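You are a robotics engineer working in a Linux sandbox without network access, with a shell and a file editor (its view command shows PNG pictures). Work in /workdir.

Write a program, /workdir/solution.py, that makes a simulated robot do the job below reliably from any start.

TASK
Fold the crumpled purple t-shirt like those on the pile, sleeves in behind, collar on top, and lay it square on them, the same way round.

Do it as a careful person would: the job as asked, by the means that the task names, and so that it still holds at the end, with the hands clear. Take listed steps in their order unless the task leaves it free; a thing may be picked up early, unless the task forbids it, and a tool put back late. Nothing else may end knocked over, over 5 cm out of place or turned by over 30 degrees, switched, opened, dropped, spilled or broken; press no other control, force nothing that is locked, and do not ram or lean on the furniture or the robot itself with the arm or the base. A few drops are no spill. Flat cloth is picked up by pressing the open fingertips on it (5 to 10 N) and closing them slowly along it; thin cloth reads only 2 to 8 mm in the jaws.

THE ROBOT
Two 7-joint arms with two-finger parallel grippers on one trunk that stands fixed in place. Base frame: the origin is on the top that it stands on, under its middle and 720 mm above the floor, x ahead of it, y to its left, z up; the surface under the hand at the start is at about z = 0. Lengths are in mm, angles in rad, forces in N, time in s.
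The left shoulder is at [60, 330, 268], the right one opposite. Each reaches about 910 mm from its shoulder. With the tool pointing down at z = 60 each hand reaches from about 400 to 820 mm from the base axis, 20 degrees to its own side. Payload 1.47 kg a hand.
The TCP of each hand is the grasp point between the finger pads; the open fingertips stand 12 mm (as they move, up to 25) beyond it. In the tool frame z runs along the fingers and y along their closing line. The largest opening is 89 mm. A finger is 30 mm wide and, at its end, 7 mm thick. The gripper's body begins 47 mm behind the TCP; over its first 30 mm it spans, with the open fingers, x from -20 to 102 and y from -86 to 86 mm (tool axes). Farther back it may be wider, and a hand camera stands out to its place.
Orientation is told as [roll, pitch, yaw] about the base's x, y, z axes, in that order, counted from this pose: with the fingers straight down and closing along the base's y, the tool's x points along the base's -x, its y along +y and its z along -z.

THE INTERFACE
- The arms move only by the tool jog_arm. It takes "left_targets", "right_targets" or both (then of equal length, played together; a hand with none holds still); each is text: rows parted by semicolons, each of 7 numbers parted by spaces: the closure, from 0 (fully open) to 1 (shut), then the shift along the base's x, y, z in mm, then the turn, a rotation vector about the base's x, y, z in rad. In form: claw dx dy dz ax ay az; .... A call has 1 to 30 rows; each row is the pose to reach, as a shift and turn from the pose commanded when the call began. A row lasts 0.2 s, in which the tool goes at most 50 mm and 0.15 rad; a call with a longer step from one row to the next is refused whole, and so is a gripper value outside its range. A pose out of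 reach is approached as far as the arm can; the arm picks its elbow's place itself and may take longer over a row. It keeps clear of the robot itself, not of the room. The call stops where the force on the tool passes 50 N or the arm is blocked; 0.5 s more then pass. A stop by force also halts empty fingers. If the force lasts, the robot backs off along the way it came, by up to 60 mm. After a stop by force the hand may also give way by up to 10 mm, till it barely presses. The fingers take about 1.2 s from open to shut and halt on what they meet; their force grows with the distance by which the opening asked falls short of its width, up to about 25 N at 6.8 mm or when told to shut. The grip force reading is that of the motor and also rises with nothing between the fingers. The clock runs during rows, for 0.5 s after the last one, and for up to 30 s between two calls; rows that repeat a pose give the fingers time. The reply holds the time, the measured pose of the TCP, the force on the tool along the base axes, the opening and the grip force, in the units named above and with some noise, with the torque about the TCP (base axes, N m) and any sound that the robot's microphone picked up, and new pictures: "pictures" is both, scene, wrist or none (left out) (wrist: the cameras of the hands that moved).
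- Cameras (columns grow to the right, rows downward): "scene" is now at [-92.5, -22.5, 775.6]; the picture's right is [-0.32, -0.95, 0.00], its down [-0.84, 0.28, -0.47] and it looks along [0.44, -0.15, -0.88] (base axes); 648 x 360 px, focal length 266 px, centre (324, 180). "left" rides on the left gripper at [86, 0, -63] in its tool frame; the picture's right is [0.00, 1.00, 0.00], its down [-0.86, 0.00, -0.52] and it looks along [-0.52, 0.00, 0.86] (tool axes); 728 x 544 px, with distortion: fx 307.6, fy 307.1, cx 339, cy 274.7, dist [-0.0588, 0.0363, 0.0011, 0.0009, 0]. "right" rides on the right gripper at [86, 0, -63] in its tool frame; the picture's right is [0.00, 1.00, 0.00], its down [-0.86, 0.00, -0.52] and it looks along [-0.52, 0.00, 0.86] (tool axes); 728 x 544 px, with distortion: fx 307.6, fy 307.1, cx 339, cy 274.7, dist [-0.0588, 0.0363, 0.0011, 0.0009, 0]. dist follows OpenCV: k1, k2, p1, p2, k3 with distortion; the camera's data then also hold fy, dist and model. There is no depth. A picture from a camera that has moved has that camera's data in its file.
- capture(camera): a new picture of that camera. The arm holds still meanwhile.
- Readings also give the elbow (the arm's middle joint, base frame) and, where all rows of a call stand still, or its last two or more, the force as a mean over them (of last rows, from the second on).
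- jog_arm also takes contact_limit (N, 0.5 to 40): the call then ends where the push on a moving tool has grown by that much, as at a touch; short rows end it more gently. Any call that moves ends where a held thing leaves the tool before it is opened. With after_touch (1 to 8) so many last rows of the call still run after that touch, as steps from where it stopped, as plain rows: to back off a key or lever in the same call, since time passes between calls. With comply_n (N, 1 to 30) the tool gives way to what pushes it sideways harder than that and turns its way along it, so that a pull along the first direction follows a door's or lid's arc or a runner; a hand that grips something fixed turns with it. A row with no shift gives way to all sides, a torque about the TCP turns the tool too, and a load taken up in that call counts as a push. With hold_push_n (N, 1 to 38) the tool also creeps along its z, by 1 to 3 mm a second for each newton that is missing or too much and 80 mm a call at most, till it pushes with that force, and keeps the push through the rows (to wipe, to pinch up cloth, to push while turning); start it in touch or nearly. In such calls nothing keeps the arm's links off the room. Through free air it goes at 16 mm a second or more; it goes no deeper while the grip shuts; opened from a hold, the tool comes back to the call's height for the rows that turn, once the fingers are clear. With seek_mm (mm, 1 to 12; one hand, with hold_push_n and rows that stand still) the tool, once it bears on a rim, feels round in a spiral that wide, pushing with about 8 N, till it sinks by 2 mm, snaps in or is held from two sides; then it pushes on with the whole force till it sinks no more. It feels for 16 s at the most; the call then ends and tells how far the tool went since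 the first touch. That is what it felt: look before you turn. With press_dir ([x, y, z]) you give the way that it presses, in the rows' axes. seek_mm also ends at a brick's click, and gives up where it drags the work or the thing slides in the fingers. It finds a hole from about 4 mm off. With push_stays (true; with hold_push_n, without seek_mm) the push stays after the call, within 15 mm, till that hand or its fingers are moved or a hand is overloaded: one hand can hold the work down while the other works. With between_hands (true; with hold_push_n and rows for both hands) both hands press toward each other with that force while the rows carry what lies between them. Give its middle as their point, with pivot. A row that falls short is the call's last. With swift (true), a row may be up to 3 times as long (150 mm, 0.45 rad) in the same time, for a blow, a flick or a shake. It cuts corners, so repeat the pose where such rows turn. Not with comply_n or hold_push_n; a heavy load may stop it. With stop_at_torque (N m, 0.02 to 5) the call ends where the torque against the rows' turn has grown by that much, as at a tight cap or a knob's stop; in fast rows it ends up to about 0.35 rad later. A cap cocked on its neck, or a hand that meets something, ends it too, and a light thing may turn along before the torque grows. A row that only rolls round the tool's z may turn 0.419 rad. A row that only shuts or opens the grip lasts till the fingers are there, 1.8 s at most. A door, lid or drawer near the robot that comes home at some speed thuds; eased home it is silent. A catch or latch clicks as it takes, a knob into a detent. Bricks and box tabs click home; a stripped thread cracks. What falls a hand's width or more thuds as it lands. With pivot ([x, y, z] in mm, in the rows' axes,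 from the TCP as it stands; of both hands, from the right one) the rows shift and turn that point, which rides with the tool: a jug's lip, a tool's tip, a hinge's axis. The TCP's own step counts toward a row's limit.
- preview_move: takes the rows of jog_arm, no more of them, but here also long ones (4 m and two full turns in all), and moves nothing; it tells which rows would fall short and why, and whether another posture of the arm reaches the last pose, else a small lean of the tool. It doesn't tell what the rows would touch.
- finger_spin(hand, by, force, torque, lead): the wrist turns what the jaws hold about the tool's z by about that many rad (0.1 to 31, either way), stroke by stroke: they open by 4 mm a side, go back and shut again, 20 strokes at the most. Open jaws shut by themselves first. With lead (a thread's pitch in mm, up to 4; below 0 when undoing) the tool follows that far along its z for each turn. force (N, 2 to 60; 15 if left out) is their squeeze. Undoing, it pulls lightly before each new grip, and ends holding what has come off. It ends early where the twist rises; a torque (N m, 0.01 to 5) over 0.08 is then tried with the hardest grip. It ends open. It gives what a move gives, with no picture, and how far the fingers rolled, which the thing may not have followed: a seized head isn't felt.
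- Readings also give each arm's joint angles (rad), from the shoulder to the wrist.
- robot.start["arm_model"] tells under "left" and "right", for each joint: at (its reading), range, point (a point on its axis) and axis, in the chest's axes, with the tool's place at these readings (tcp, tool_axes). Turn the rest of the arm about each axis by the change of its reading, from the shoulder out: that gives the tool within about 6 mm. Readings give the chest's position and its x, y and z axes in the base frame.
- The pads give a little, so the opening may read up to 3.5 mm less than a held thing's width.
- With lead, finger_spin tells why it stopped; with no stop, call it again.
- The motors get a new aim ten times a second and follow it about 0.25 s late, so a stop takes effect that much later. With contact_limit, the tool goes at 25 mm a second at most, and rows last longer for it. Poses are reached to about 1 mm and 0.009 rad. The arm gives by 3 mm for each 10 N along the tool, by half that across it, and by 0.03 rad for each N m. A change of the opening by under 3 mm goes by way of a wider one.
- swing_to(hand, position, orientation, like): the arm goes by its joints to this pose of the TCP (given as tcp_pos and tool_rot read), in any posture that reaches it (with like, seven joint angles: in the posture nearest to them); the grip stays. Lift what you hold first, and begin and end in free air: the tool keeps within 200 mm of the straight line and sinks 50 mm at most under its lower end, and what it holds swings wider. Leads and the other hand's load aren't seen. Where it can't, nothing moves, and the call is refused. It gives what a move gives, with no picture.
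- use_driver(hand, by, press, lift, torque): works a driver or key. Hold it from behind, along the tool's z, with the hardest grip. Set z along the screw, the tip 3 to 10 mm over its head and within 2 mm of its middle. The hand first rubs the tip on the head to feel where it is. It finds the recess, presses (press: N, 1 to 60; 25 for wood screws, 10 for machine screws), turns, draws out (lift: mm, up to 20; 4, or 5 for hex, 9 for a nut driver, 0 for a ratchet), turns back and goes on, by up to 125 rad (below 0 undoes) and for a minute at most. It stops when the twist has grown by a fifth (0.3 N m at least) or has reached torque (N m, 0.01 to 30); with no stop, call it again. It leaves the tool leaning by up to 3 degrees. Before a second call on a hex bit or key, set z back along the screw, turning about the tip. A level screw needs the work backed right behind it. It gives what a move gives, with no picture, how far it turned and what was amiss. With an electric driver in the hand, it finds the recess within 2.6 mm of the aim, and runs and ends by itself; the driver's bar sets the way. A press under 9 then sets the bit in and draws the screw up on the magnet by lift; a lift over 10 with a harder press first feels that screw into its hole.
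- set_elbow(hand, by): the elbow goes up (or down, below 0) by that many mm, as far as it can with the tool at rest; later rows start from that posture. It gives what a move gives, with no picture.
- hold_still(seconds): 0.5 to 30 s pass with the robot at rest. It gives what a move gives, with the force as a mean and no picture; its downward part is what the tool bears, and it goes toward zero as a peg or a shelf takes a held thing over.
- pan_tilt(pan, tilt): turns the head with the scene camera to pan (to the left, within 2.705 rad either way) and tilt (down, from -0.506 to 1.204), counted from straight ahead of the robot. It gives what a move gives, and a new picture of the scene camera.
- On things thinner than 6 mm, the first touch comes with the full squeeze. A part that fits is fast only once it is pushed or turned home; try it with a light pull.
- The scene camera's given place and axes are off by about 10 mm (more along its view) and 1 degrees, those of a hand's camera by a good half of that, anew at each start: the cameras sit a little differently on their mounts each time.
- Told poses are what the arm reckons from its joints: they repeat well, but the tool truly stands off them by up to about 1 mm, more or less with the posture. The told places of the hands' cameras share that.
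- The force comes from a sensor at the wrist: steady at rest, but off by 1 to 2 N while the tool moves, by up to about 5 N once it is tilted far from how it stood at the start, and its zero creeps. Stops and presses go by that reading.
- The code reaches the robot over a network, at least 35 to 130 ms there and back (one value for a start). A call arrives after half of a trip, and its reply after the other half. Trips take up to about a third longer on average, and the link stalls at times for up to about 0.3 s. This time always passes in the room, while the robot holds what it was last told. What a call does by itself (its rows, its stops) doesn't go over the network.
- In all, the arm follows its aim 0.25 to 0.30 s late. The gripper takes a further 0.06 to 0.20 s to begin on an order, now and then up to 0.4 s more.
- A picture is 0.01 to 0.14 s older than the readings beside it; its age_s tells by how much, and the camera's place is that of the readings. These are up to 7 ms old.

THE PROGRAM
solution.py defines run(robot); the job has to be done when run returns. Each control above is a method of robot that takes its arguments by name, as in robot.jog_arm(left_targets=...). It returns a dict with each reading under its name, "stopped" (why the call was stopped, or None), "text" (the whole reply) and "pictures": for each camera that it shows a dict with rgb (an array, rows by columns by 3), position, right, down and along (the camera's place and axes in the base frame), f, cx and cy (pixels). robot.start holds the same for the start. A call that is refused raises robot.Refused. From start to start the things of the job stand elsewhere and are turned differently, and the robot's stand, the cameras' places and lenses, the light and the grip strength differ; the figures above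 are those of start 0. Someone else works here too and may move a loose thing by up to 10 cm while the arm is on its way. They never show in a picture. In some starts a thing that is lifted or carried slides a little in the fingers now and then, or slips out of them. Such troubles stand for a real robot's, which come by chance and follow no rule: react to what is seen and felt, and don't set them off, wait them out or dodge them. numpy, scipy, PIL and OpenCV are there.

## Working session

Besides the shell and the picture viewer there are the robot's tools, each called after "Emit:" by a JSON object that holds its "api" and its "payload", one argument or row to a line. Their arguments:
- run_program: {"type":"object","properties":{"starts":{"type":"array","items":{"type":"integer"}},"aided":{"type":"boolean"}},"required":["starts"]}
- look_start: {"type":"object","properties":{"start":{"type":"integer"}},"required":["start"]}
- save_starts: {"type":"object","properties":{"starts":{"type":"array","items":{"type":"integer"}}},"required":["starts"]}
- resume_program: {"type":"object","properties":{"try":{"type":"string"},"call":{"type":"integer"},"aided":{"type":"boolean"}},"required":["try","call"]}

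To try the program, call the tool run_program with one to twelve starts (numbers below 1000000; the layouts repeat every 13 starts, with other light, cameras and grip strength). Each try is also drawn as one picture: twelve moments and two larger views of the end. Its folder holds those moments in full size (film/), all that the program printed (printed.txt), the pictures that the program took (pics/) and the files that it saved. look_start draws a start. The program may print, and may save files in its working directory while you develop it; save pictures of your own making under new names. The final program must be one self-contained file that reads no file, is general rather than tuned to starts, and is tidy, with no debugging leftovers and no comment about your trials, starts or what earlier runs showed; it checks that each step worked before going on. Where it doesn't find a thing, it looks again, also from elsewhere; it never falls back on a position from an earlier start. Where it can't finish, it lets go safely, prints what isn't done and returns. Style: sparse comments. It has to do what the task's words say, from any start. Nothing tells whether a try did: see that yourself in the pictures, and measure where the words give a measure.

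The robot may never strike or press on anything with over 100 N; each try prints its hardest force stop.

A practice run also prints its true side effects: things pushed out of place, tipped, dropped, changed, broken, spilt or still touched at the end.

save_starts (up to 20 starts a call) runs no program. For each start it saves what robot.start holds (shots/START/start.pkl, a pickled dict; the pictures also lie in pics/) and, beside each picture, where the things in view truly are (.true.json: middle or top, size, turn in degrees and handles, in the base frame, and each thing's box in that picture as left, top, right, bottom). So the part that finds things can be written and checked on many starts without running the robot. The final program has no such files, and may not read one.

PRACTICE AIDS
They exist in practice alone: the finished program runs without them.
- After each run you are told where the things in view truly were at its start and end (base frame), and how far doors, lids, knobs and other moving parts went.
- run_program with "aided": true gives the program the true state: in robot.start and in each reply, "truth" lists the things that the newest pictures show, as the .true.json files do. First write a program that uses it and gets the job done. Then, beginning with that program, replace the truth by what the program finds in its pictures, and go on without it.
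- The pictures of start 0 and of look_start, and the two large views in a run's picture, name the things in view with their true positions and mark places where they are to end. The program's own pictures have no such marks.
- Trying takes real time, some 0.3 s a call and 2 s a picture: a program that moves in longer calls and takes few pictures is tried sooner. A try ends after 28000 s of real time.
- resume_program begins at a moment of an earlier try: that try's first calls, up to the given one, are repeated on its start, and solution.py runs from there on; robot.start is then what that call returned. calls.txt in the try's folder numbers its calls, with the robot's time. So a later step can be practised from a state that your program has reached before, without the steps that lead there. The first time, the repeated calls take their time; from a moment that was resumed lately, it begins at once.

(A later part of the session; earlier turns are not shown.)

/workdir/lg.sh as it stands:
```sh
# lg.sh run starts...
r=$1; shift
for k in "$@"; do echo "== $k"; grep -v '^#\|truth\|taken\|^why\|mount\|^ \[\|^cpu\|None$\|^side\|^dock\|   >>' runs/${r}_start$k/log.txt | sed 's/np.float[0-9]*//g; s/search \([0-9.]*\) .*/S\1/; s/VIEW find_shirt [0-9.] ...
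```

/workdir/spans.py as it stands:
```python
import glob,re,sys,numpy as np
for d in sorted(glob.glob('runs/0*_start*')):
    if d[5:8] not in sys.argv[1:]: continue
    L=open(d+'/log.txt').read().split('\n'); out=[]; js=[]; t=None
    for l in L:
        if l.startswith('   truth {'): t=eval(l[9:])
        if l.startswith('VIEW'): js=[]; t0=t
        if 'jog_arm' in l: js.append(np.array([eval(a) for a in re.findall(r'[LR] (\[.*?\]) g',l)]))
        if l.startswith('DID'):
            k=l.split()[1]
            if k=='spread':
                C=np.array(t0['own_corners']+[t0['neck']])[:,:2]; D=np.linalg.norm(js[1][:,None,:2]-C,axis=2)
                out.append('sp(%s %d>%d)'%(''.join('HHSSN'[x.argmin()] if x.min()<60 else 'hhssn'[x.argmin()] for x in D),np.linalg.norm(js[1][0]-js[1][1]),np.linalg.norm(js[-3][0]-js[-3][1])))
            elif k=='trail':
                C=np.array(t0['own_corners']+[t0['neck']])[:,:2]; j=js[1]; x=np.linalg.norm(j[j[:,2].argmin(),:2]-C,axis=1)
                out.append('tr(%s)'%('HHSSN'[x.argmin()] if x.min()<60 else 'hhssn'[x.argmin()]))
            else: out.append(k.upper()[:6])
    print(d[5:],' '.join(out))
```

```bash
cd /workdir; python spans.py 032; python pinches.py v/a.png 032 205 trail,spread,flatten,fold_half,fold_sides 340 1.8 x; sh lg.sh 032 205
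```

```text
032_start180 tr(S) sp(SS 504>532) FLATTE FOLD_H FOLD_S
032_start182 tr(S) sp(SS 506>530) tr(H) sp(Hs 527>547) tr(H) sp(HN 500>528) tr(H) tr(S)
032_start183 tr(S) sp(SS 479>510) tr(H) sp(NH 488>517) tr(H) sp(HS 510>546) FLATTE FOLD_H FOLD_S
032_start186 tr(S) sp(SS 495>521) FLATTE FLATTE FLATTE FOLD_H FOLD_S
032_start187 tr(S) sp(HS 508>545) tr(S) sp(SS 490>517) FLATTE FOLD_H FOLD_S
032_start188 tr(S) sp(SS 478>508) FLATTE FOLD_H FOLD_S
032_start190 tr(S) sp(HS 494>521) FLATTE FOLD_H FOLD_S
032_start191 tr(S) sp(SS 495>519) FOLD_H FOLD_S
032_start194 tr(S) sp(HS 524>545) FLATTE tr(H) sp(SH 520>544) FLATTE FOLD_H tr(s) tr(S) sp(SH 517>540) FLATTE FOLD_H FOLD_S
032_start198 MAKE_R tr(S) sp(SS 487>513) FLATTE tr(S) sp(HS 522>544) FLATTE FOLD_H FOLD_S
032_start203 tr(S) sp(HS 497>543) FLATTE FOLD_H FOLD_S tr(s) tr(S) sp(SS 471>501) FLATTE FOLD_H FOLD_S
032_start205 MAKE_R tr(S) sp(SS 491>518) FLATTE FOLD_H tr(S) sp(SS 478>507) tr(H) sp(SH 475>503) tr(S) FLATTE tr(S) sp(HS 480>506) tr(H) sp(SH 483>530)
14
== 205
|V 57.9 1|MAKE_ROOM
V 104.3 1|S2.16|S0.88|TRAIL
V 145.2 1|S2.54|SPREAD
V 185.5 1|hem [600. -10.] -5|S4.39|FLATTEN
V 226.8 2|half -320.17 -13.04 66.56 0.17 -213.40 127.29 -244.57 202.04|face 0.46 [-150.7   172.04] [0.]|S2.06|FOLD_HALF
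V 264.2 1|half -239.82 5.37 3.49 -0.03 -158.85 183.71 -168.24 250.13|a pinch caught too little cloth
V 299.9 1|half -240.40 2.78 1.72 -0.00 -133.79 183.76 -156.01 266.91|face 0.06 [-62.95 135.7 ] [0.2]|S0.52|S0.35|TRAIL
V 344.4 1|S2.65|SPREAD
V 383.0 1|S0.36|S0.41|TRAIL
V 419.5 1|S2.54|SPREAD
V 455.1 1|S0.42|S0.45|TRAIL
V 496.5 1|shoulders [217.  38.] 170|S3.67|FLATTEN
V 541.8 2|S0.47|S0.58|TRAIL
V 580.3 1|S2.74|SPREAD
V 616.7 1|S0.41|S0.42|TRAIL
V 655.5 1|S2.55|SPREAD|Not done: the shirt is not folded|
```

View /workdir/v/a.png

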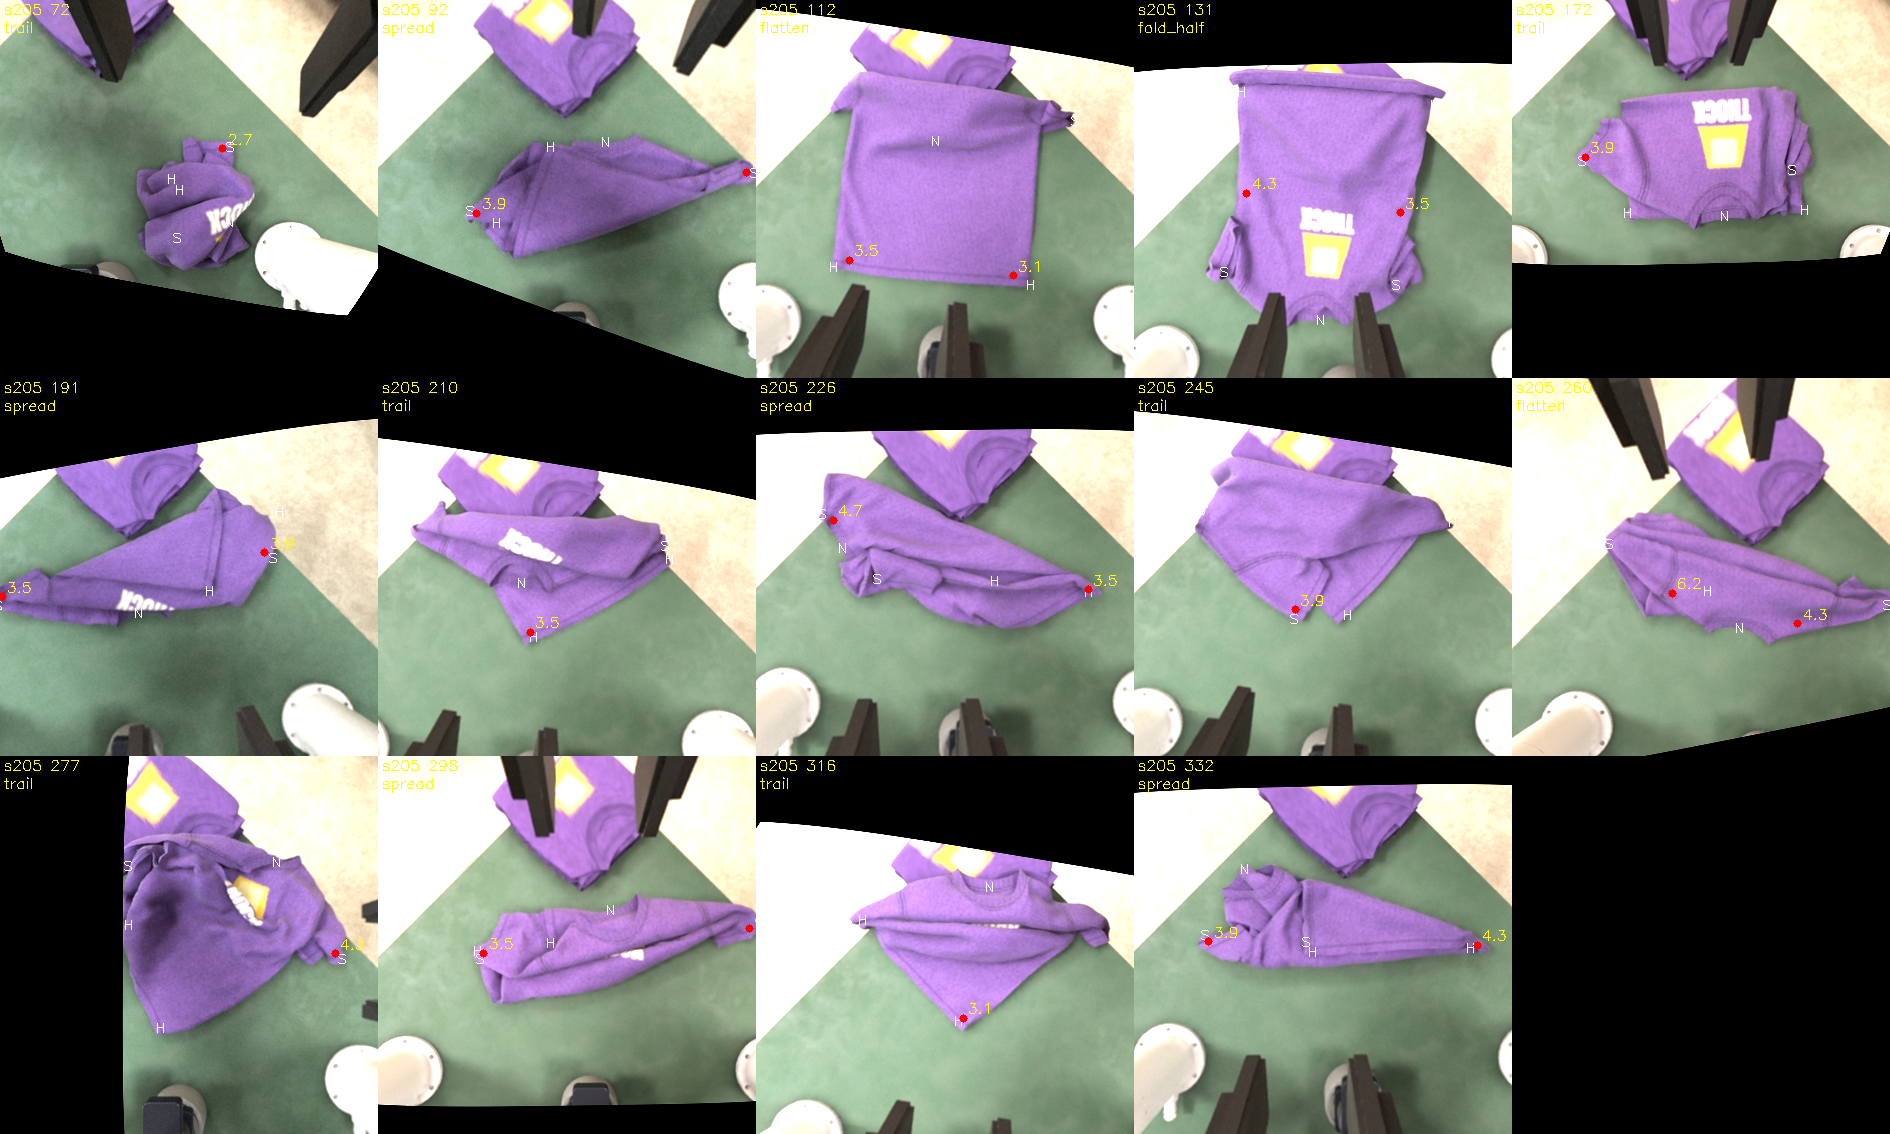

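```bash
cd /workdir && wc -l src/*.py && cat src/a_arm.py src/b_see.py
```

```text
  296 src/a_arm.py
  381 src/b_see.py
  212 src/c_plan.py
  536 src/d_job.py
   33 src/p1.py
   72 src/z_dbg.py
 1530 total
"""Spreads a crumpled t-shirt, folds it in half, then folds its sides under while laying it on the pile."""
import itertools

import cv2
import numpy as np
from scipy.optimize import least_squares
from scipy.spatial.transform import Rotation
from scipy.stats import theilslopes

HANDS = ('left', 'right')
LEFT, RIGHT = 0, 1
BOTH = (LEFT, RIGHT)
SIDES = np.array([1.0, -1.0])
SHOULDERS = np.array([[60.0, 330, 268], [60, -330, 268]])
TIP, WRIST, WRIST_OFFSET, UPPER_ARM, FOREARM = 25, 272, 76, 297.7, 351.2
RADII = np.array([110, 105, 60, 70, 55, 55, 60, 50, 48, 40, 40, 32, 25])

# A hand's state: fingertip x, y, z, the bearing of its camera, and the lean (x, y) of its fingers.
ASIDE = np.array([[340, y, 330, 0, 0, 0] for y in (430, -430)], float)


class Failed(Exception):
    pass


def dot(a, b):
    return np.einsum('...i,...i', a, b)


def norm(a):
    return np.sqrt(dot(a, a))


def unit(a):
    return a / np.maximum(norm(a), 1e-9)[..., None]


def perp(a):
    return a[..., ::-1] * [-1, 1]


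def heading(angle):
    return np.stack([np.cos(angle), np.sin(angle)], -1)


def bearing(a):
    return np.arctan2(a[..., 1], a[..., 0])


def wrap(angle):
    return (angle + np.pi) % (2 * np.pi) - np.pi


def join(*parts):
    """Stacks arrays side by side along their last axis, broadcasting the others."""
    parts = [np.atleast_1d(p) for p in parts]
    shape = np.broadcast_shapes(*(p.shape[:-1] for p in parts))
    return np.concatenate([np.broadcast_to(p, shape + p.shape[-1:]) for p in parts], -1, dtype=float)


def column(a):
    return np.asarray(a)[..., None]


def excess(value, easy, limit):
    """0 up to easy, 1 at the limit."""
    return np.maximum((value - easy) / (limit - easy), 0) ** 2


def turn_about(axis, a, b):
    return np.arctan2(dot(np.cross(a, b), axis), dot(a, b))


class Arm:
    """Elbow-up postures of one arm for an array of states; the fingers lean further where the reach needs it."""

    def __init__(self, hand, state):
        tip, lean = state[..., :3], state[..., 4:]
        shoulder = SHOULDERS[hand]
        out = unit((tip - shoulder)[..., :2])
        for i in range(7):
            angle = column(norm(lean))
            z = join(lean * np.sinc(angle / np.pi), -np.cos(angle))
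            wrist = tip - shoulder - WRIST * z
            u = join(-z[..., 2:] * out, column(dot(z[..., :2], out)))
            radius = dot(wrist[..., :2], out)
            if i < 6:
                more = np.maximum(norm(wrist - WRIST_OFFSET * u) - 585, 0) - np.maximum(220 - radius, 0)
                lean = lean + out * column(np.clip(more / 260, -0.3, 0.3))
        for _ in range(3):
            joint = wrist - WRIST_OFFSET * u
            reach, radial = norm(joint), unit(joint[..., :2])
            pitch = np.arctan2(norm(joint[..., :2]), joint[..., 2])
            upper, fore = (np.arccos(np.clip((a * a + reach ** 2 - b * b) / (2 * a * reach), -1, 1))
                           for a, b in ((UPPER_ARM, FOREARM), (FOREARM, UPPER_ARM)))
            upper, fore = pitch - upper, pitch + fore + 0.2225
            f = join(radial * column(np.sin(fore)), column(np.cos(fore)))
            u = unit(f - z * column(dot(f, z)))
        x = join(heading(state[..., 3]), 0)
        x = x - column(dot(x, z) / (1 - z[..., 2])) * (z - [0, 0, 1])
        y = np.cross(z, x)
        twist = turn_about(f, join(perp(radial), 0), np.cross(f, z))
        bend, roll = np.arccos(np.clip(dot(f, z), -1, 1)), turn_about(z, u, x)
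        sign = -SIDES[hand]
        self.joints = np.stack([sign * bearing(radial), upper - 0.1773, 0 * bend, fore - upper + 0.1773,
                                sign * twist, bend, sign * roll], -1)
        self.tcp, self.axes, self.extra_lean = tip - TIP * z, np.stack([x, y, z], -1), lean - state[..., 4:]
        elbow = UPPER_ARM * join(radial * column(np.sin(upper)), column(np.cos(upper)))
        self.balls = shoulder + np.stack(
            [0 * z - [0, 0, 150], 0 * z, elbow / 2, elbow, joint - 235 * f, joint - 120 * f, joint, wrist + 30 * z,
             wrist + 110 * z, wrist + 165 * z + 35 * y, wrist + 165 * z - 35 * y, wrist + 175 * z + 75 * x,
             wrist + 240 * z], -2)
        pole = (norm(self.balls[..., 3:, :2]) - RADII[3:]).min(-1) - 55
        base = np.hypot(norm((tip - shoulder)[..., :2]), 1.5 * np.clip(tip[..., 2] - 200, 0, 105))
        self.strain = (excess(reach, 590, 635) + excess(radius, 215, 175) + excess(np.abs(roll), 2.4, 2.9)
                       + excess(bend, 0.55, 0.2) + excess(np.abs(twist), 1.2, 2.2) + 2 * excess(pole, 45, 5)
                       + excess(norm(self.extra_lean), 0, 2.0) + excess(base, 200, 155)
                       + excess(self.joints[..., 0], 1.2, 1.55))


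def clash(left, right):
    gaps = [(norm(right.balls - left.balls[..., i:i + 1, :]) - RADII).min(-1) - r for i, r in enumerate(RADII)]
    return excess(np.min(gaps, 0), 55, 8)


def axis_of(left, right):
    """Bearing from the right hand to the left, on the branch where the arms don't cross."""
    return wrap(bearing(left - right) - np.pi / 2) + np.pi / 2


def two(left, right, z, cameras):
    """States of both hands; cameras are counted from the line between them, and each leans away from the other arm."""
    axis, span, tips, states = axis_of(left, right), norm(left - right), (left, right), []
    inward = sum(np.cos(c) * side < -0.5 for c, side in zip(cameras, SIDES))
    apart = column(np.clip((240 + 40 * inward - span) / 450, 0, 0.3)) * heading(axis)
    for h, side in enumerate(SIDES):
        arm, own = (tips[i] - SHOULDERS[1 - h, :2] for i in (1 - h, h))
        aside = side * perp(unit(arm))
        dodge = (np.clip((190 - dot(own, aside)) / 400, 0, 0.3) * np.clip((norm(arm) - dot(own, unit(arm))) / 100, 0, 1)
                 * np.clip((z - 60) / 100, 0, 1))
        states.append(join(tips[h], column(z), column(axis + cameras[h]), -side * apart - column(dodge) * aside))
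    return np.stack(states, -2)


def one(hand, at, z, camera, lean=(0, 0)):
    """States with one hand at work and the other aside."""
    state = join(at, column(z), column(camera), lean)
    return np.stack([state if h == hand else np.broadcast_to(ASIDE[h], state.shape) for h in BOTH], -2)


def blend(a, b, t, hands):
    """States on the way from a to b; two hands turn together about their middle."""
    state = a + (b - a) * np.reshape(t, (-1,) + (1,) * max(a.ndim, b.ndim))
    if len(hands) == 2:
        ends = [(k[..., LEFT, :2], k[..., RIGHT, :2]) for k in np.broadcast_arrays(a, b)]
        axis, span = (np.multiply.outer(t, q - p) + p
                      for p, q in ([axis_of(*e) for e in ends], [norm(e[0] - e[1]) for e in ends]))
        half = column(span / 2) * heading(axis)
        state[..., :2] = state[..., :2].mean(-2, keepdims=True) + half[..., None, :] * SIDES[:, None]
    return state


def effort(hands, keys, relief=None, pinch=True):
    """How hard it is to pass through these states; above about 1 a limit is near."""
    keys = np.broadcast_arrays(*keys)
    path = [keys[0][None]]
    for a, b in zip(keys, keys[1:]):
        path.append(blend(a, b, np.linspace(0, 1, 4 if np.abs(a - b).max() > 330 else 2)[1:], hands))
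    path = np.concatenate(path)
    arms = [Arm(h, path[..., h, :] if h in hands else path[..., h, :].reshape(-1, 6)[0]) for h in BOTH]
    cost = clash(*arms)
    if len(hands) == 2:
        cost += excess(np.abs(axis_of(path[..., LEFT, :2], path[..., RIGHT, :2]) - np.pi / 2), 1.3, 1.9)
    for h in hands:
        arm, state = arms[h], path[..., h, :]
        cost += arm.strain + (state[..., 2] < 75) * excess(norm(arm.extra_lean), 0.1, 0.75)
        cost[1:] += 9 * (np.abs(np.diff(arm.joints[..., 6], axis=0)) > np.pi)
        if relief:
            body = arm.balls[..., 9:12, :]
            cost += excess((body[..., 2] - RADII[9:12] - relief(body)).min(-1), 18, -2)
            cost += excess(state[..., 2] - relief(state), -10, -35)
        if pinch:
            cost[0] += excess(np.abs(arm.axes[0, ..., 2, 1]), 0.03, 0.3)
    return cost.max(0) + 0.3 * cost.mean(0)


def swing_path(hand, a, b, n):
    """States from a to b, round the arm's own base."""
    def polar(s):
        d = s[:2] - SHOULDERS[hand, :2]
        return np.array([norm(d), bearing(d), s[2], wrap(s[3] - bearing(d)), s[4], s[5]])
    p = np.linspace(polar(a), polar(b), n + 1)
    return join(SHOULDERS[hand, :2] + p[:, :1] * heading(p[:, 1]), p[:, 2:3], p[:, 3:4] + p[:, 1:2], p[:, 4:])


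class Body:
    """Moves the arms and keeps their newest readings."""
    DOWN = np.diag([-1.0, 1, -1])

    def __init__(self, robot):
        self.robot, self.now = robot, robot.start
        self.claws = [float(np.clip(1 - self.read(h, 'finger_gap') / 89, 0, 1)) for h in BOTH]

    def read(self, hand, name):
        return np.asarray(self.now[f'{HANDS[hand]}_{name}'], float)

    def call(self, name, **arguments):
        try:
            reply = getattr(self.robot, name)(**arguments)
        except self.robot.Refused as refusal:
            raise Failed(f'{name} was refused: {refusal}')
        if 'left_tcp_pos' in reply:
            self.now = reply
        return reply

    def axes(self, hand):
        return Rotation.from_euler('xyz', self.read(hand, 'tool_rot')).as_matrix() @ self.DOWN

    def state(self):
        rows = []
        for h in BOTH:
            x, _, z = self.axes(h).T
            level = x + x[2] / (1 - z[2]) * (z - [0, 0, 1])
            rows.append([*(self.read(h, 'tcp_pos') + TIP * z), bearing(level),
                         *(unit(z[:2]) * np.arccos(np.clip(-z[2], -1, 1)))])
        return np.array(rows)

    def swing(self, hand, state):
        arm = Arm(hand, state)
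        orientation = Rotation.from_matrix(arm.axes @ self.DOWN).as_euler('xyz')
        try:
            reply = self.call('swing_to', hand=HANDS[hand], position=arm.tcp.tolist(),
                              orientation=orientation.tolist(), like=np.clip(arm.joints, -3, 3).tolist())
        except Failed:
            reply = self.glide((hand,), [np.array([state, state])], step=45)
        if reply['stopped']:
            raise Failed(f'a swing was stopped: {reply["stopped"]}')

    def travel(self, goal, detour=True):
        """Takes the empty hands to the goal through free air, one after the other."""
        now = self.state()
        left, right = (Arm(h, swing_path(h, now[h], goal[h], 10)[1:]) for h in BOTH)
        risks = [max(clash(left, Arm(RIGHT, r[RIGHT])).max(), clash(Arm(LEFT, l[LEFT]), right).max())
                 for l, r in ((goal, now), (now, goal))]
        if min(risks) > 0.6 and detour:
            self.travel(ASIDE, False)
            return self.travel(goal, False)
        for h in BOTH if risks[0] <= risks[1] else BOTH[::-1]:
            way = norm(goal[h, :3] - now[h, :3]) + 270 * norm(goal[h, 4:] - now[h, 4:])
            if way > 8 or abs(wrap(goal[h, 3] - now[h, 3])) > 0.05:
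                for state in swing_path(h, now[h], goal[h], int(way / 330) + 1)[1:]:
                    self.swing(h, state)

    def jog(self, hands, rows, **options):
        """Plays rows of (closure, tcp, axes) for each hand."""
        base = {h: (self.read(h, 'tcp_pos'), self.axes(h)) for h in hands}
        for first in range(0, len(rows[hands[0]]), 30):
            targets = {}
            for h in hands:
                part, (p0, r0) = rows[h][first:first + 30], base[h]
                targets[f'{HANDS[h]}_targets'] = ';'.join(
                    ' '.join(f'{v:.4f}' for v in (c, *(p - p0), *Rotation.from_matrix(r @ r0.T).as_rotvec()))
                    for c, p, r in part)
                self.claws[h], base[h] = part[-1][0], part[-1][1:]
            reply = self.call('jog_arm', **targets, **options)
            if reply['stopped']:
                raise Failed(f'a move was stopped: {reply["stopped"]}')
            if 'hold_push_n' not in options and any(norm(self.read(h, 'tcp_pos') - base[h][0]) > 20 for h in hands):
                raise Failed('a move fell short')
        return reply

    def glide(self, hands, keys, claw=None, step=32, rest=0, **options):
        """Moves the hands together through the given states."""
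        last, rows = self.state(), {h: [] for h in hands}
        last[:, 3] = keys[0][:, 3] + wrap(last[:, 3] - keys[0][:, 3])
        for key in keys:
            t = np.linspace(0, 1, 41)
            arms = [Arm(h, blend(last, key, t, hands)[:, h]) for h in hands]
            pace = np.max([np.maximum(norm(np.diff(a.tcp, axis=0)) / step,
                                      norm(np.diff(a.axes, axis=0).reshape(-1, 9)) / 0.16) for a in arms], 0)
            done = np.r_[0, np.cumsum(pace + 1e-6)]
            t = np.interp(np.linspace(0, done[-1], int(done[-1]) + 2)[1:], done, t)
            for h in hands:
                arm = Arm(h, blend(last, key, t, hands)[:, h])
                rows[h] += [(self.claws[h] if claw is None else claw, p, r) for p, r in zip(arm.tcp, arm.axes)]
            last = key
        return self.jog(hands, {h: rows[h] + rows[h][-1:] * rest for h in hands}, **options)

    def shake(self, hands, direction, to, fro):
        shifts = np.outer([to, fro] * 4 + [0] * 5, [*direction, 0])
        return self.jog(hands, {h: [(1, self.read(h, 'tcp_pos') + shift, self.axes(h)) for shift in shifts]
                                for h in hands}, swift=True)

    def grip(self, hands, closures, **options):
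        return self.jog(hands, {h: [(c, self.read(h, 'tcp_pos'), self.axes(h)) for c in closures] for h in hands},
                        **options)


RES, X0, Y0, NX, NY = 2.0, -200.0, -800.0, 600, 850
OTHER, PURPLE, GREEN, YELLOW, PALE, DARK = range(1, 7)
GRID = (np.dstack(np.meshgrid(np.arange(NX), np.arange(NY), indexing='ij')) * RES + [X0, Y0]).astype(np.float32)

# The shirt's pattern: s runs across it, l toward the collar, from the middle of the neck points.
COLLAR = np.array([(8, -17), (22, -15), (34, -13), (45, -9), (51, -6), (56, -3), (62, -8), (68, -13), (78, -18)])
SHOULDER = np.array([(95, -25), (112, -33), (130, -40), (145, -46)])
SLEEVE = np.array([(170, -58), (200, -77), (228, -100), (255, -120), (243, -150), (228, -180)])
HALF_WIDTH, LENGTH, KEYCAP, LETTERS, WAIST, SIDE_PINCH = 174, 467, -143, -202, -233, 110
PILE_SIZE, PILE_HALF, PILE_TOP = np.array([215.0, 244]), np.array([106.0, 119]), 41


class Pose:
    """A shirt's place on the table, or an array of places."""

    def __init__(self, at, angle):
        self.at, self.angle = np.asarray(at, float), angle
        self.l = heading(angle)
        self.s = -perp(self.l)

    def __call__(self, s, l):
        return self.at + column(s) * self.s + column(l) * self.l

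    def reversed(self):
        return Pose(self.at, self.angle + np.pi)

    def local(self, points):
        return (points - self.at) @ np.stack([self.s, self.l], 1)

    def shifted(self, s, l):
< truncated lines 337-400 >
...als(x, noise):
        pics = [remounted(pic, x.reshape(2, 6)[hand] * usual) for hand, pic in shots]
        r = np.concatenate([[0]] + [misfit((pics[i], pics[j]), rays) for i, j, rays in pairs]) / noise
        return np.r_[np.sign(r) * np.sqrt(np.log1p(r * r)), x]

    x = np.zeros(12)
    for noise in (0.012, 0.005, 0.002):
        x = least_squares(residuals, x, args=(noise,), max_nfev=15).x
    return x.reshape(2, 6) * usual


def morph(mask, operation, mm):
    size = 2 * int(mm / RES) + 1
    kernel = cv2.getStructuringElement(cv2.MORPH_ELLIPSE, (size, size))
    return cv2.morphologyEx(mask.astype(np.uint8), operation, kernel) > 0


def depth_in(mask):
    """Distance to the mask's edge, negative outside."""
    inside, outside = (cv2.distanceTransform(m.astype(np.uint8), cv2.DIST_L2, 5) for m in (mask, ~mask))
    return RES * np.clip(inside - outside, -NY, NY)


def pieces(mask, least):
    """Connected parts of at least that area, the largest first."""
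    _, labels, stats, _ = cv2.connectedComponentsWithStats(mask.astype(np.uint8))
    return [labels == i for i in np.argsort(-stats[:, 4]) if i and stats[i, 4] * RES ** 2 > least]


def sample(field, points):
    i = np.clip(np.rint((points[..., 0] - X0) / RES).astype(int), 0, NX - 1)
    j = np.clip(np.rint((points[..., 1] - Y0) / RES).astype(int), 0, NY - 1)
    return field[i, j]


def hull_mask(points):
    mask = np.zeros((NX, NY), np.uint8)
    corners = np.rint((points - [X0, Y0]) / RES).astype(np.int32)[:, ::-1]
    return cv2.fillConvexPoly(mask, cv2.convexHull(np.ascontiguousarray(corners)), 1) > 0


def box(pose, half):
    return pose(half[0] * np.array([1, 1, -1, -1]), half[1] * np.array([1, -1, -1, 1]))


def patch(levels, widths):
    """Points (s, l) that cover a figure with these half widths at these rising values of l."""
    l = np.linspace(levels[0], levels[-1], 7)
    return np.outer(np.interp(l, levels, widths), np.linspace(-1, 1, 7)).reshape(-1, 1), np.repeat(l, 7)[:, None]


class View:
    """The colours of some pictures, laid out on the level z; the first that shows a spot counts, or the nearest."""

    def __init__(self, pics, z, mosaic=False):
        self.z, self.eyes = z, [np.asarray(pic['position']) for pic in pics]
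        self.kind, best = np.zeros((NX, NY), np.uint8), np.full((NX, NY), np.inf)
        for pic, eye in zip(pics, self.eyes):
            uv = project(pic, np.dstack([GRID, np.full((NX, NY), z, np.float32)]))
            kind = cv2.remap(colours(pic), uv, None, cv2.INTER_NEAREST)
            hidden = morph((kind == 0) | morph(kind == DARK, cv2.MORPH_OPEN, 6), cv2.MORPH_DILATE, 4)
            distance = np.where(hidden, np.inf, mosaic * norm(GRID - eye[:2]))
            self.kind, best = np.where(distance < best, kind, self.kind), np.minimum(distance, best)
        self.blind = np.isinf(best)
        self.cloth = morph(self.kind == PURPLE, cv2.MORPH_OPEN, 2)
        printed = morph((self.kind == YELLOW) | (self.kind == PALE), cv2.MORPH_CLOSE, 8)
        for part in pieces(self.cloth, 3000):
            self.cloth |= printed & hull_mask(GRID[part])
        self.cloth = morph(self.cloth, cv2.MORPH_CLOSE, 6)
        self.yellow = morph(morph(self.cloth & (self.kind == YELLOW), cv2.MORPH_OPEN, 2), cv2.MORPH_CLOSE, 30)
        self.white = self.cloth & (self.kind != PURPLE) & ~morph(self.yellow, cv2.MORPH_DILATE, 4)

    def single_out(self, pile, table):
        """Keeps only the shirt, and blanks what the pile covers and what lies beyond the table."""
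        foot = box(pile, PILE_HALF + 14)
        tops = [eye[:2] + (foot - eye[:2]) * (eye[2] - self.z) / (eye[2] - PILE_TOP) for eye in self.eyes]
        covered = hull_mask(np.vstack([foot, *tops]))
        inside = depth_in(table)
        parts = pieces(morph(self.cloth & (inside > np.where(self.kind == PURPLE, -80, 10)), cv2.MORPH_OPEN, 2), 6000)
        shirt = max(parts, key=lambda part: (part & ~covered).sum(), default=covered) & ~covered
        self.cloth = np.any([shirt & False] + pieces(shirt, 2000), 0)
        self.cuts = pieces(morph(self.cloth, cv2.MORPH_DILATE, 8) & self.blind & table & ~covered, 160)
        self.blind = self.blind | covered | ~(table | self.cloth)
        self.depth = depth_in(self.cloth)
        return self

    def lacks(self, pile):
        """Whether the table shows where the pile should stand."""
        return (self.kind == GREEN)[hull_mask(box(pile, PILE_HALF - 20))].mean() > 0.06

    def field(self):
        return np.where(self.cloth, 1, np.where(self.blind, 0, -1)).astype(np.float32)

    def words(self):
        """The poses of the whole words on the cloth; the keycap lies toward the collar."""
        poses = []
        for part in pieces(morph(morph(self.white, cv2.MORPH_OPEN, 2), cv2.MORPH_CLOSE, 8), 2000):
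            centre, size, angle = cv2.minAreaRect(GRID[part])
            for turn in range(4):
                pose = Pose(centre, np.radians(angle + 90 * turn))
                if (24 < size[turn % 2] < 62 and 80 < size[1 - turn % 2] < 160
                        and sample(self.yellow, pose(*patch((32, 46), (28, 28)))).mean() > 0.5):
                    poses.append(pose)
        return poses

    def keycaps(self):
        """The poses of the whole keycaps on the cloth; their lettering lies away from the collar."""
        poses, white = [], GRID[self.white]
        for key in (GRID[part].mean(0) for part in pieces(self.yellow, 3500)):
            letters = white[np.abs(norm(white - key) - 70) < 30]
            if len(letters) > 50:
                poses.append(Pose(key, bearing(key - letters.mean(0))))
        return [pose for pose in poses if sample(self.cloth, pose.at)]


def outline(*parts):
    """Points, outward normals and weights along the right half's polylines and their mirror images."""
    rows = []
    for line, weight in parts:
        for a, b in zip(np.array(line[:-1], float), np.array(line[1:], float)):
            n = int(norm(b - a) / 12) + 1
            rows += [[*(a + (b - a) * (i + 0.5) / n), *perp(unit(b - a)), weight] for i in range(n)]
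    return np.vstack([rows, np.array(rows) * [-1, 1, -1, 1, 1]])


def match(field, shape, guess, span, turn, slack):
    """The pose near the guess at which the shape lies best on the edges of the field, and how well."""
    pose = guess
    for step, slack, span, turn in ((8.0, 10, span, turn), (2.0, slack, 10, 0.07)):
        soft = cv2.GaussianBlur(field, (0, 0), 0.6 * slack / RES + 0.5)
        shifts = np.arange(-span, span + 0.1, step)
        places = pose.at + np.stack(np.meshgrid(shifts, shifts), -1).reshape(-1, 1, 2)
        best = -9
        for angle in pose.angle + np.arange(-turn, turn + 1e-6, step / 150):
            inside, outside = (Pose((0, 0), angle)(*(shape[:, :2] + k * (slack + 2) * shape[:, 2:4]).T) for k in (-1, 1))
            score = (sample(soft, places + inside) - sample(soft, places + outside)) @ shape[:, 4] / shape[:, 4].sum() / 2
            if score.max() > best:
                best, found = score.max(), Pose(places[score.argmax(), 0], angle)
        pose = found
    return pose, best


def edge_line(view, pose, half):
    """Slope, height and roughness of the cloth's edge toward the pose's l, where it shows over s within half."""
    (s, l), across = pose.local(GRID[view.cloth]).T, np.linspace(-half, half, 15)
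    tops = np.array([l[np.abs(s - a) < 4].max(initial=-999) for a in across])
    seen = ~sample(view.blind, pose(across, tops + 5))
    seen |= seen.sum() < 6
    slope, height = theilslopes(tops[seen], across[seen], method='joint')[:2]
    return slope, height, np.sort(np.abs(tops - slope * across - height) * seen)[-3]


def find_pile(view):
    """The pile's pose and the quality of the fit: a rectangle about a keycap."""
    shape = outline(([(0, 109), (75, 106)], 1), ([(103, 80), (97, -85)], 1), ([(70, -111), (0, -114)], 1))
    fits = [match(view.field(), shape, key.shifted(0, 28), 24, 0.3, 5) for key in view.keycaps()]
    return max(fits, key=lambda fit: fit[1], default=(None, 0))


def uncovered(view, points):
    """The share of these points at which no cloth lies."""
    return ((sample(view.depth, points) < -4) & ~sample(view.blind, points)).mean(0)


def astray(view, points, cap, unseen):
    """How far these points are from the cloth's outline."""
    return np.where(sample(view.blind, points), unseen, np.minimum(np.abs(sample(view.depth, points)), cap))


def chords(view, least, most, step):
    """The middles and lengths of all lines from one point of the cloth's outline to another, within these lengths."""
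    contours = cv2.findContours(view.cloth.T.astype(np.uint8), cv2.RETR_EXTERNAL, cv2.CHAIN_APPROX_NONE)[0]
    points = np.vstack(contours)[::step, 0] * RES + [X0, Y0]
    spans = norm(points[:, None] - points)
    a, b = (points[i] for i in np.nonzero((spans > least) & (spans < most)))
    return Pose((a + b) / 2, bearing(perp(a - b))), norm(a - b)


def cheapest(poses, costs, limit):
    if not len(costs) or costs.min() > limit:
        return None
    return Pose(poses.at[costs.argmin()], poses.angle[costs.argmin()])


def find_shoulders(view):
    """The pose of a shirt whose collar and shoulders lie open, unless it is folded in half; or None."""
    poses = chords(view, 100, 122, 2)[0].shifted(0, 3)
    collar, shoulder, sleeve = (
        np.array([astray(view, poses(k * line[:, :1], line[:, 1:]), cap, unseen) for k in SIDES])
        for line, cap, unseen in ((COLLAR, 15, 7), (SHOULDER, 40, 12), (SLEEVE, 30, 15)))
    peaks = [[-0.5, 1, -0.5] @ sample(view.depth, poses(k * column([32, 56, 80]), -8)) for k in SIDES]
    costs = (np.sqrt((collar ** 2).mean((0, 1))) - 0.2 * np.min(peaks, 0, initial=11)
             + [0.15, 0.05] @ np.sort(shoulder.mean(1), 0) + 0.04 * sleeve.mean(1).min(0)
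             + 10 * uncovered(view, poses(*patch((-150, -75), (120, 120)))))
    pose = cheapest(poses, costs, 5)
    strips = np.linspace(-130, 130, 7), column(np.linspace(-150, -290, 15))
    return pose if pose and (uncovered(view, pose(*strips)) == 0).sum() > 1 else None


def find_hem(view):
    """The pose of a shirt whose lower half lies open, or None."""
    poses, spans = chords(view, 295, 366, 4)
    across, hull = column(np.linspace(-0.9, 0.9, 11)), cv2.convexHull(GRID[view.cloth])
    hem = astray(view, poses(across * spans / 2, 8 * across ** 2 - 8), 30, 14).mean(0)
    sides = [astray(view, poses(k * spans / 2, column(np.linspace(20, 160, 6))), 30, 18).mean(0) for k in SIDES]
    beyond = np.max([dot(hull - poses(k * spans / 2, 0), unit(k * poses.s - poses.l)).max(0) for k in (1, 0, -1)], 0)
    costs = (hem + [0.35, 0.15] @ np.sort(sides, 0) + np.abs(spans - 340) / 15 + np.maximum(beyond - 15, 0) / 3
             + 30 * uncovered(view, poses(*patch((25, 280), (135, 135)))))
    pose = cheapest(poses, costs, 12)
    return pose and pose.shifted(0, LENGTH - 6)


def find_face(view):
    """The pose of a shirt that lies face up and open about the waist, and the s of its two sides there, or None."""
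    sides = outline(([(HALF_WIDTH, WAIST - LETTERS), (HALF_WIDTH, WAIST - LETTERS - 130)], 1))
    for word in view.words():
        fit, quality = match(view.field(), sides, word, 8, 0.14, 5)
        pose = Pose(word.at, fit.angle if quality > 0.5 else word.angle).shifted(0, -LETTERS)
        s, l = pose.local(GRID[view.cloth]).T
        band = s[(np.abs(l - WAIST + 15) < 10) & (np.abs(s) < 240)]
        edges = np.array([band.min(initial=0), band.max(initial=0)])
        print('face', quality, edges, uncovered(view, pose(*patch((-360, -130), (130, 130)))))
        if (np.abs(edges) > 138).all() and not uncovered(view, pose(*patch((-360, -130), (130, 130)))):
            return pose, np.clip(edges, -HALF_WIDTH, HALF_WIDTH)
    return None


def find_half(view):
    """The pose of a shirt neatly folded in half, face up, and the l of its fold, top and shoulders; or None."""
    points = GRID[view.cloth]
    for key in view.keycaps():
        pose = key
        for _ in range(2):
            slope, depth, rough = edge_line(view, pose.reversed(), 140)
            pose = Pose(key.at, pose.angle + np.arctan(slope))
        skew, fold = wrap(pose.angle - key.angle), KEYCAP - depth
        pose = pose.shifted(80 * skew, -KEYCAP)
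        s, l = pose.local(points).T
        top, band = l[np.abs(s) < 110].max(), s[np.abs(l - fold - 25) < 8]
        print('half', fold, top, rough, skew, band.min(initial=0), band.max(initial=0), s.min(), s.max())
        shoulders = {side: l[np.abs(s - side * SIDE_PINCH) < 4].max(initial=fold) for side in SIDES}
        if (rough < 11 and abs(skew) < 0.145 and 228 < top - fold < 265 and -19 < top < 24
                and min(band.max(initial=0), -band.min(initial=0)) > 134 and min(shoulders.values()) > -40):
            return pose, fold, top, shoulders
    return None


def find_packet(view, pile):
    """The cloth on and about the pile, and the pose of the rectangle round it."""
    parts = [part for part in pieces(view.cloth, 20000) if sample(part, box(pile, PILE_HALF / 2)).any()]
    if not parts:
        raise Failed('the pile was not seen')
    centre, _, angle = cv2.minAreaRect(GRID[parts[0]])
    return parts[0], Pose(centre, pile.angle + wrap(4 * (np.radians(angle) - pile.angle)) / 4)


def untidiness(view, pile):
    """How far the cloth is from lying square on the pile, keycap in the middle; up to 1 is neat."""
    points, edges = GRID[view.cloth], []
    for turn in range(4):
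        side = Pose(pile.at, pile.angle + turn * np.pi / 2)
        local = side.local(points)
        slope, height, _ = edge_line(view, side, 80)
        half = PILE_SIZE[1 - turn % 2] / 2
        edges.append((abs(local[:, 1].max() - half) / 21, abs(slope) / 0.15,
                      (local[:, 1] - slope * local[:, 0] - height).max() / (15 if turn else 24)))
    keys = [max(norm(pile.local(key.at) - [0, -20]) / 28, abs(wrap(key.angle - pile.angle)) / 0.23)
            for key in view.keycaps()]
    print('inspect', pile.local(points).min(0), pile.local(points).max(0), np.round(edges, 2).tolist(), keys)
    size = np.abs(np.ptp(pile.local(points), axis=0) - PILE_SIZE).max() / 24
    return max(np.max(edges), size, min(keys, default=9))


def loose_ends(cloth, firm):
    """Places to pinch near the outline, if possible on firm ground; the thinnest and most outlying come first."""
    points, spots = GRID[cloth], GRID[cloth & firm if (cloth & firm).any() else cloth]
    ranked, ends = [], []
    for corner in cv2.convexHull(points)[:, 0]:
        distances = norm(spots - corner)
        bulk = (norm(points - corner) < 45).sum() * RES ** 2 / 25
        ranked.append((bulk - norm(corner - points.mean(0)) + 2 * distances.min(),
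                       spots[distances < max(34, distances.min() + 12)].mean(0).astype(float)))
    for _, spot in sorted(ranked, key=lambda entry: entry[0]):
        if all(norm(spot - other) > 60 for other in ends):
            ends.append(spot)
    return ends
```

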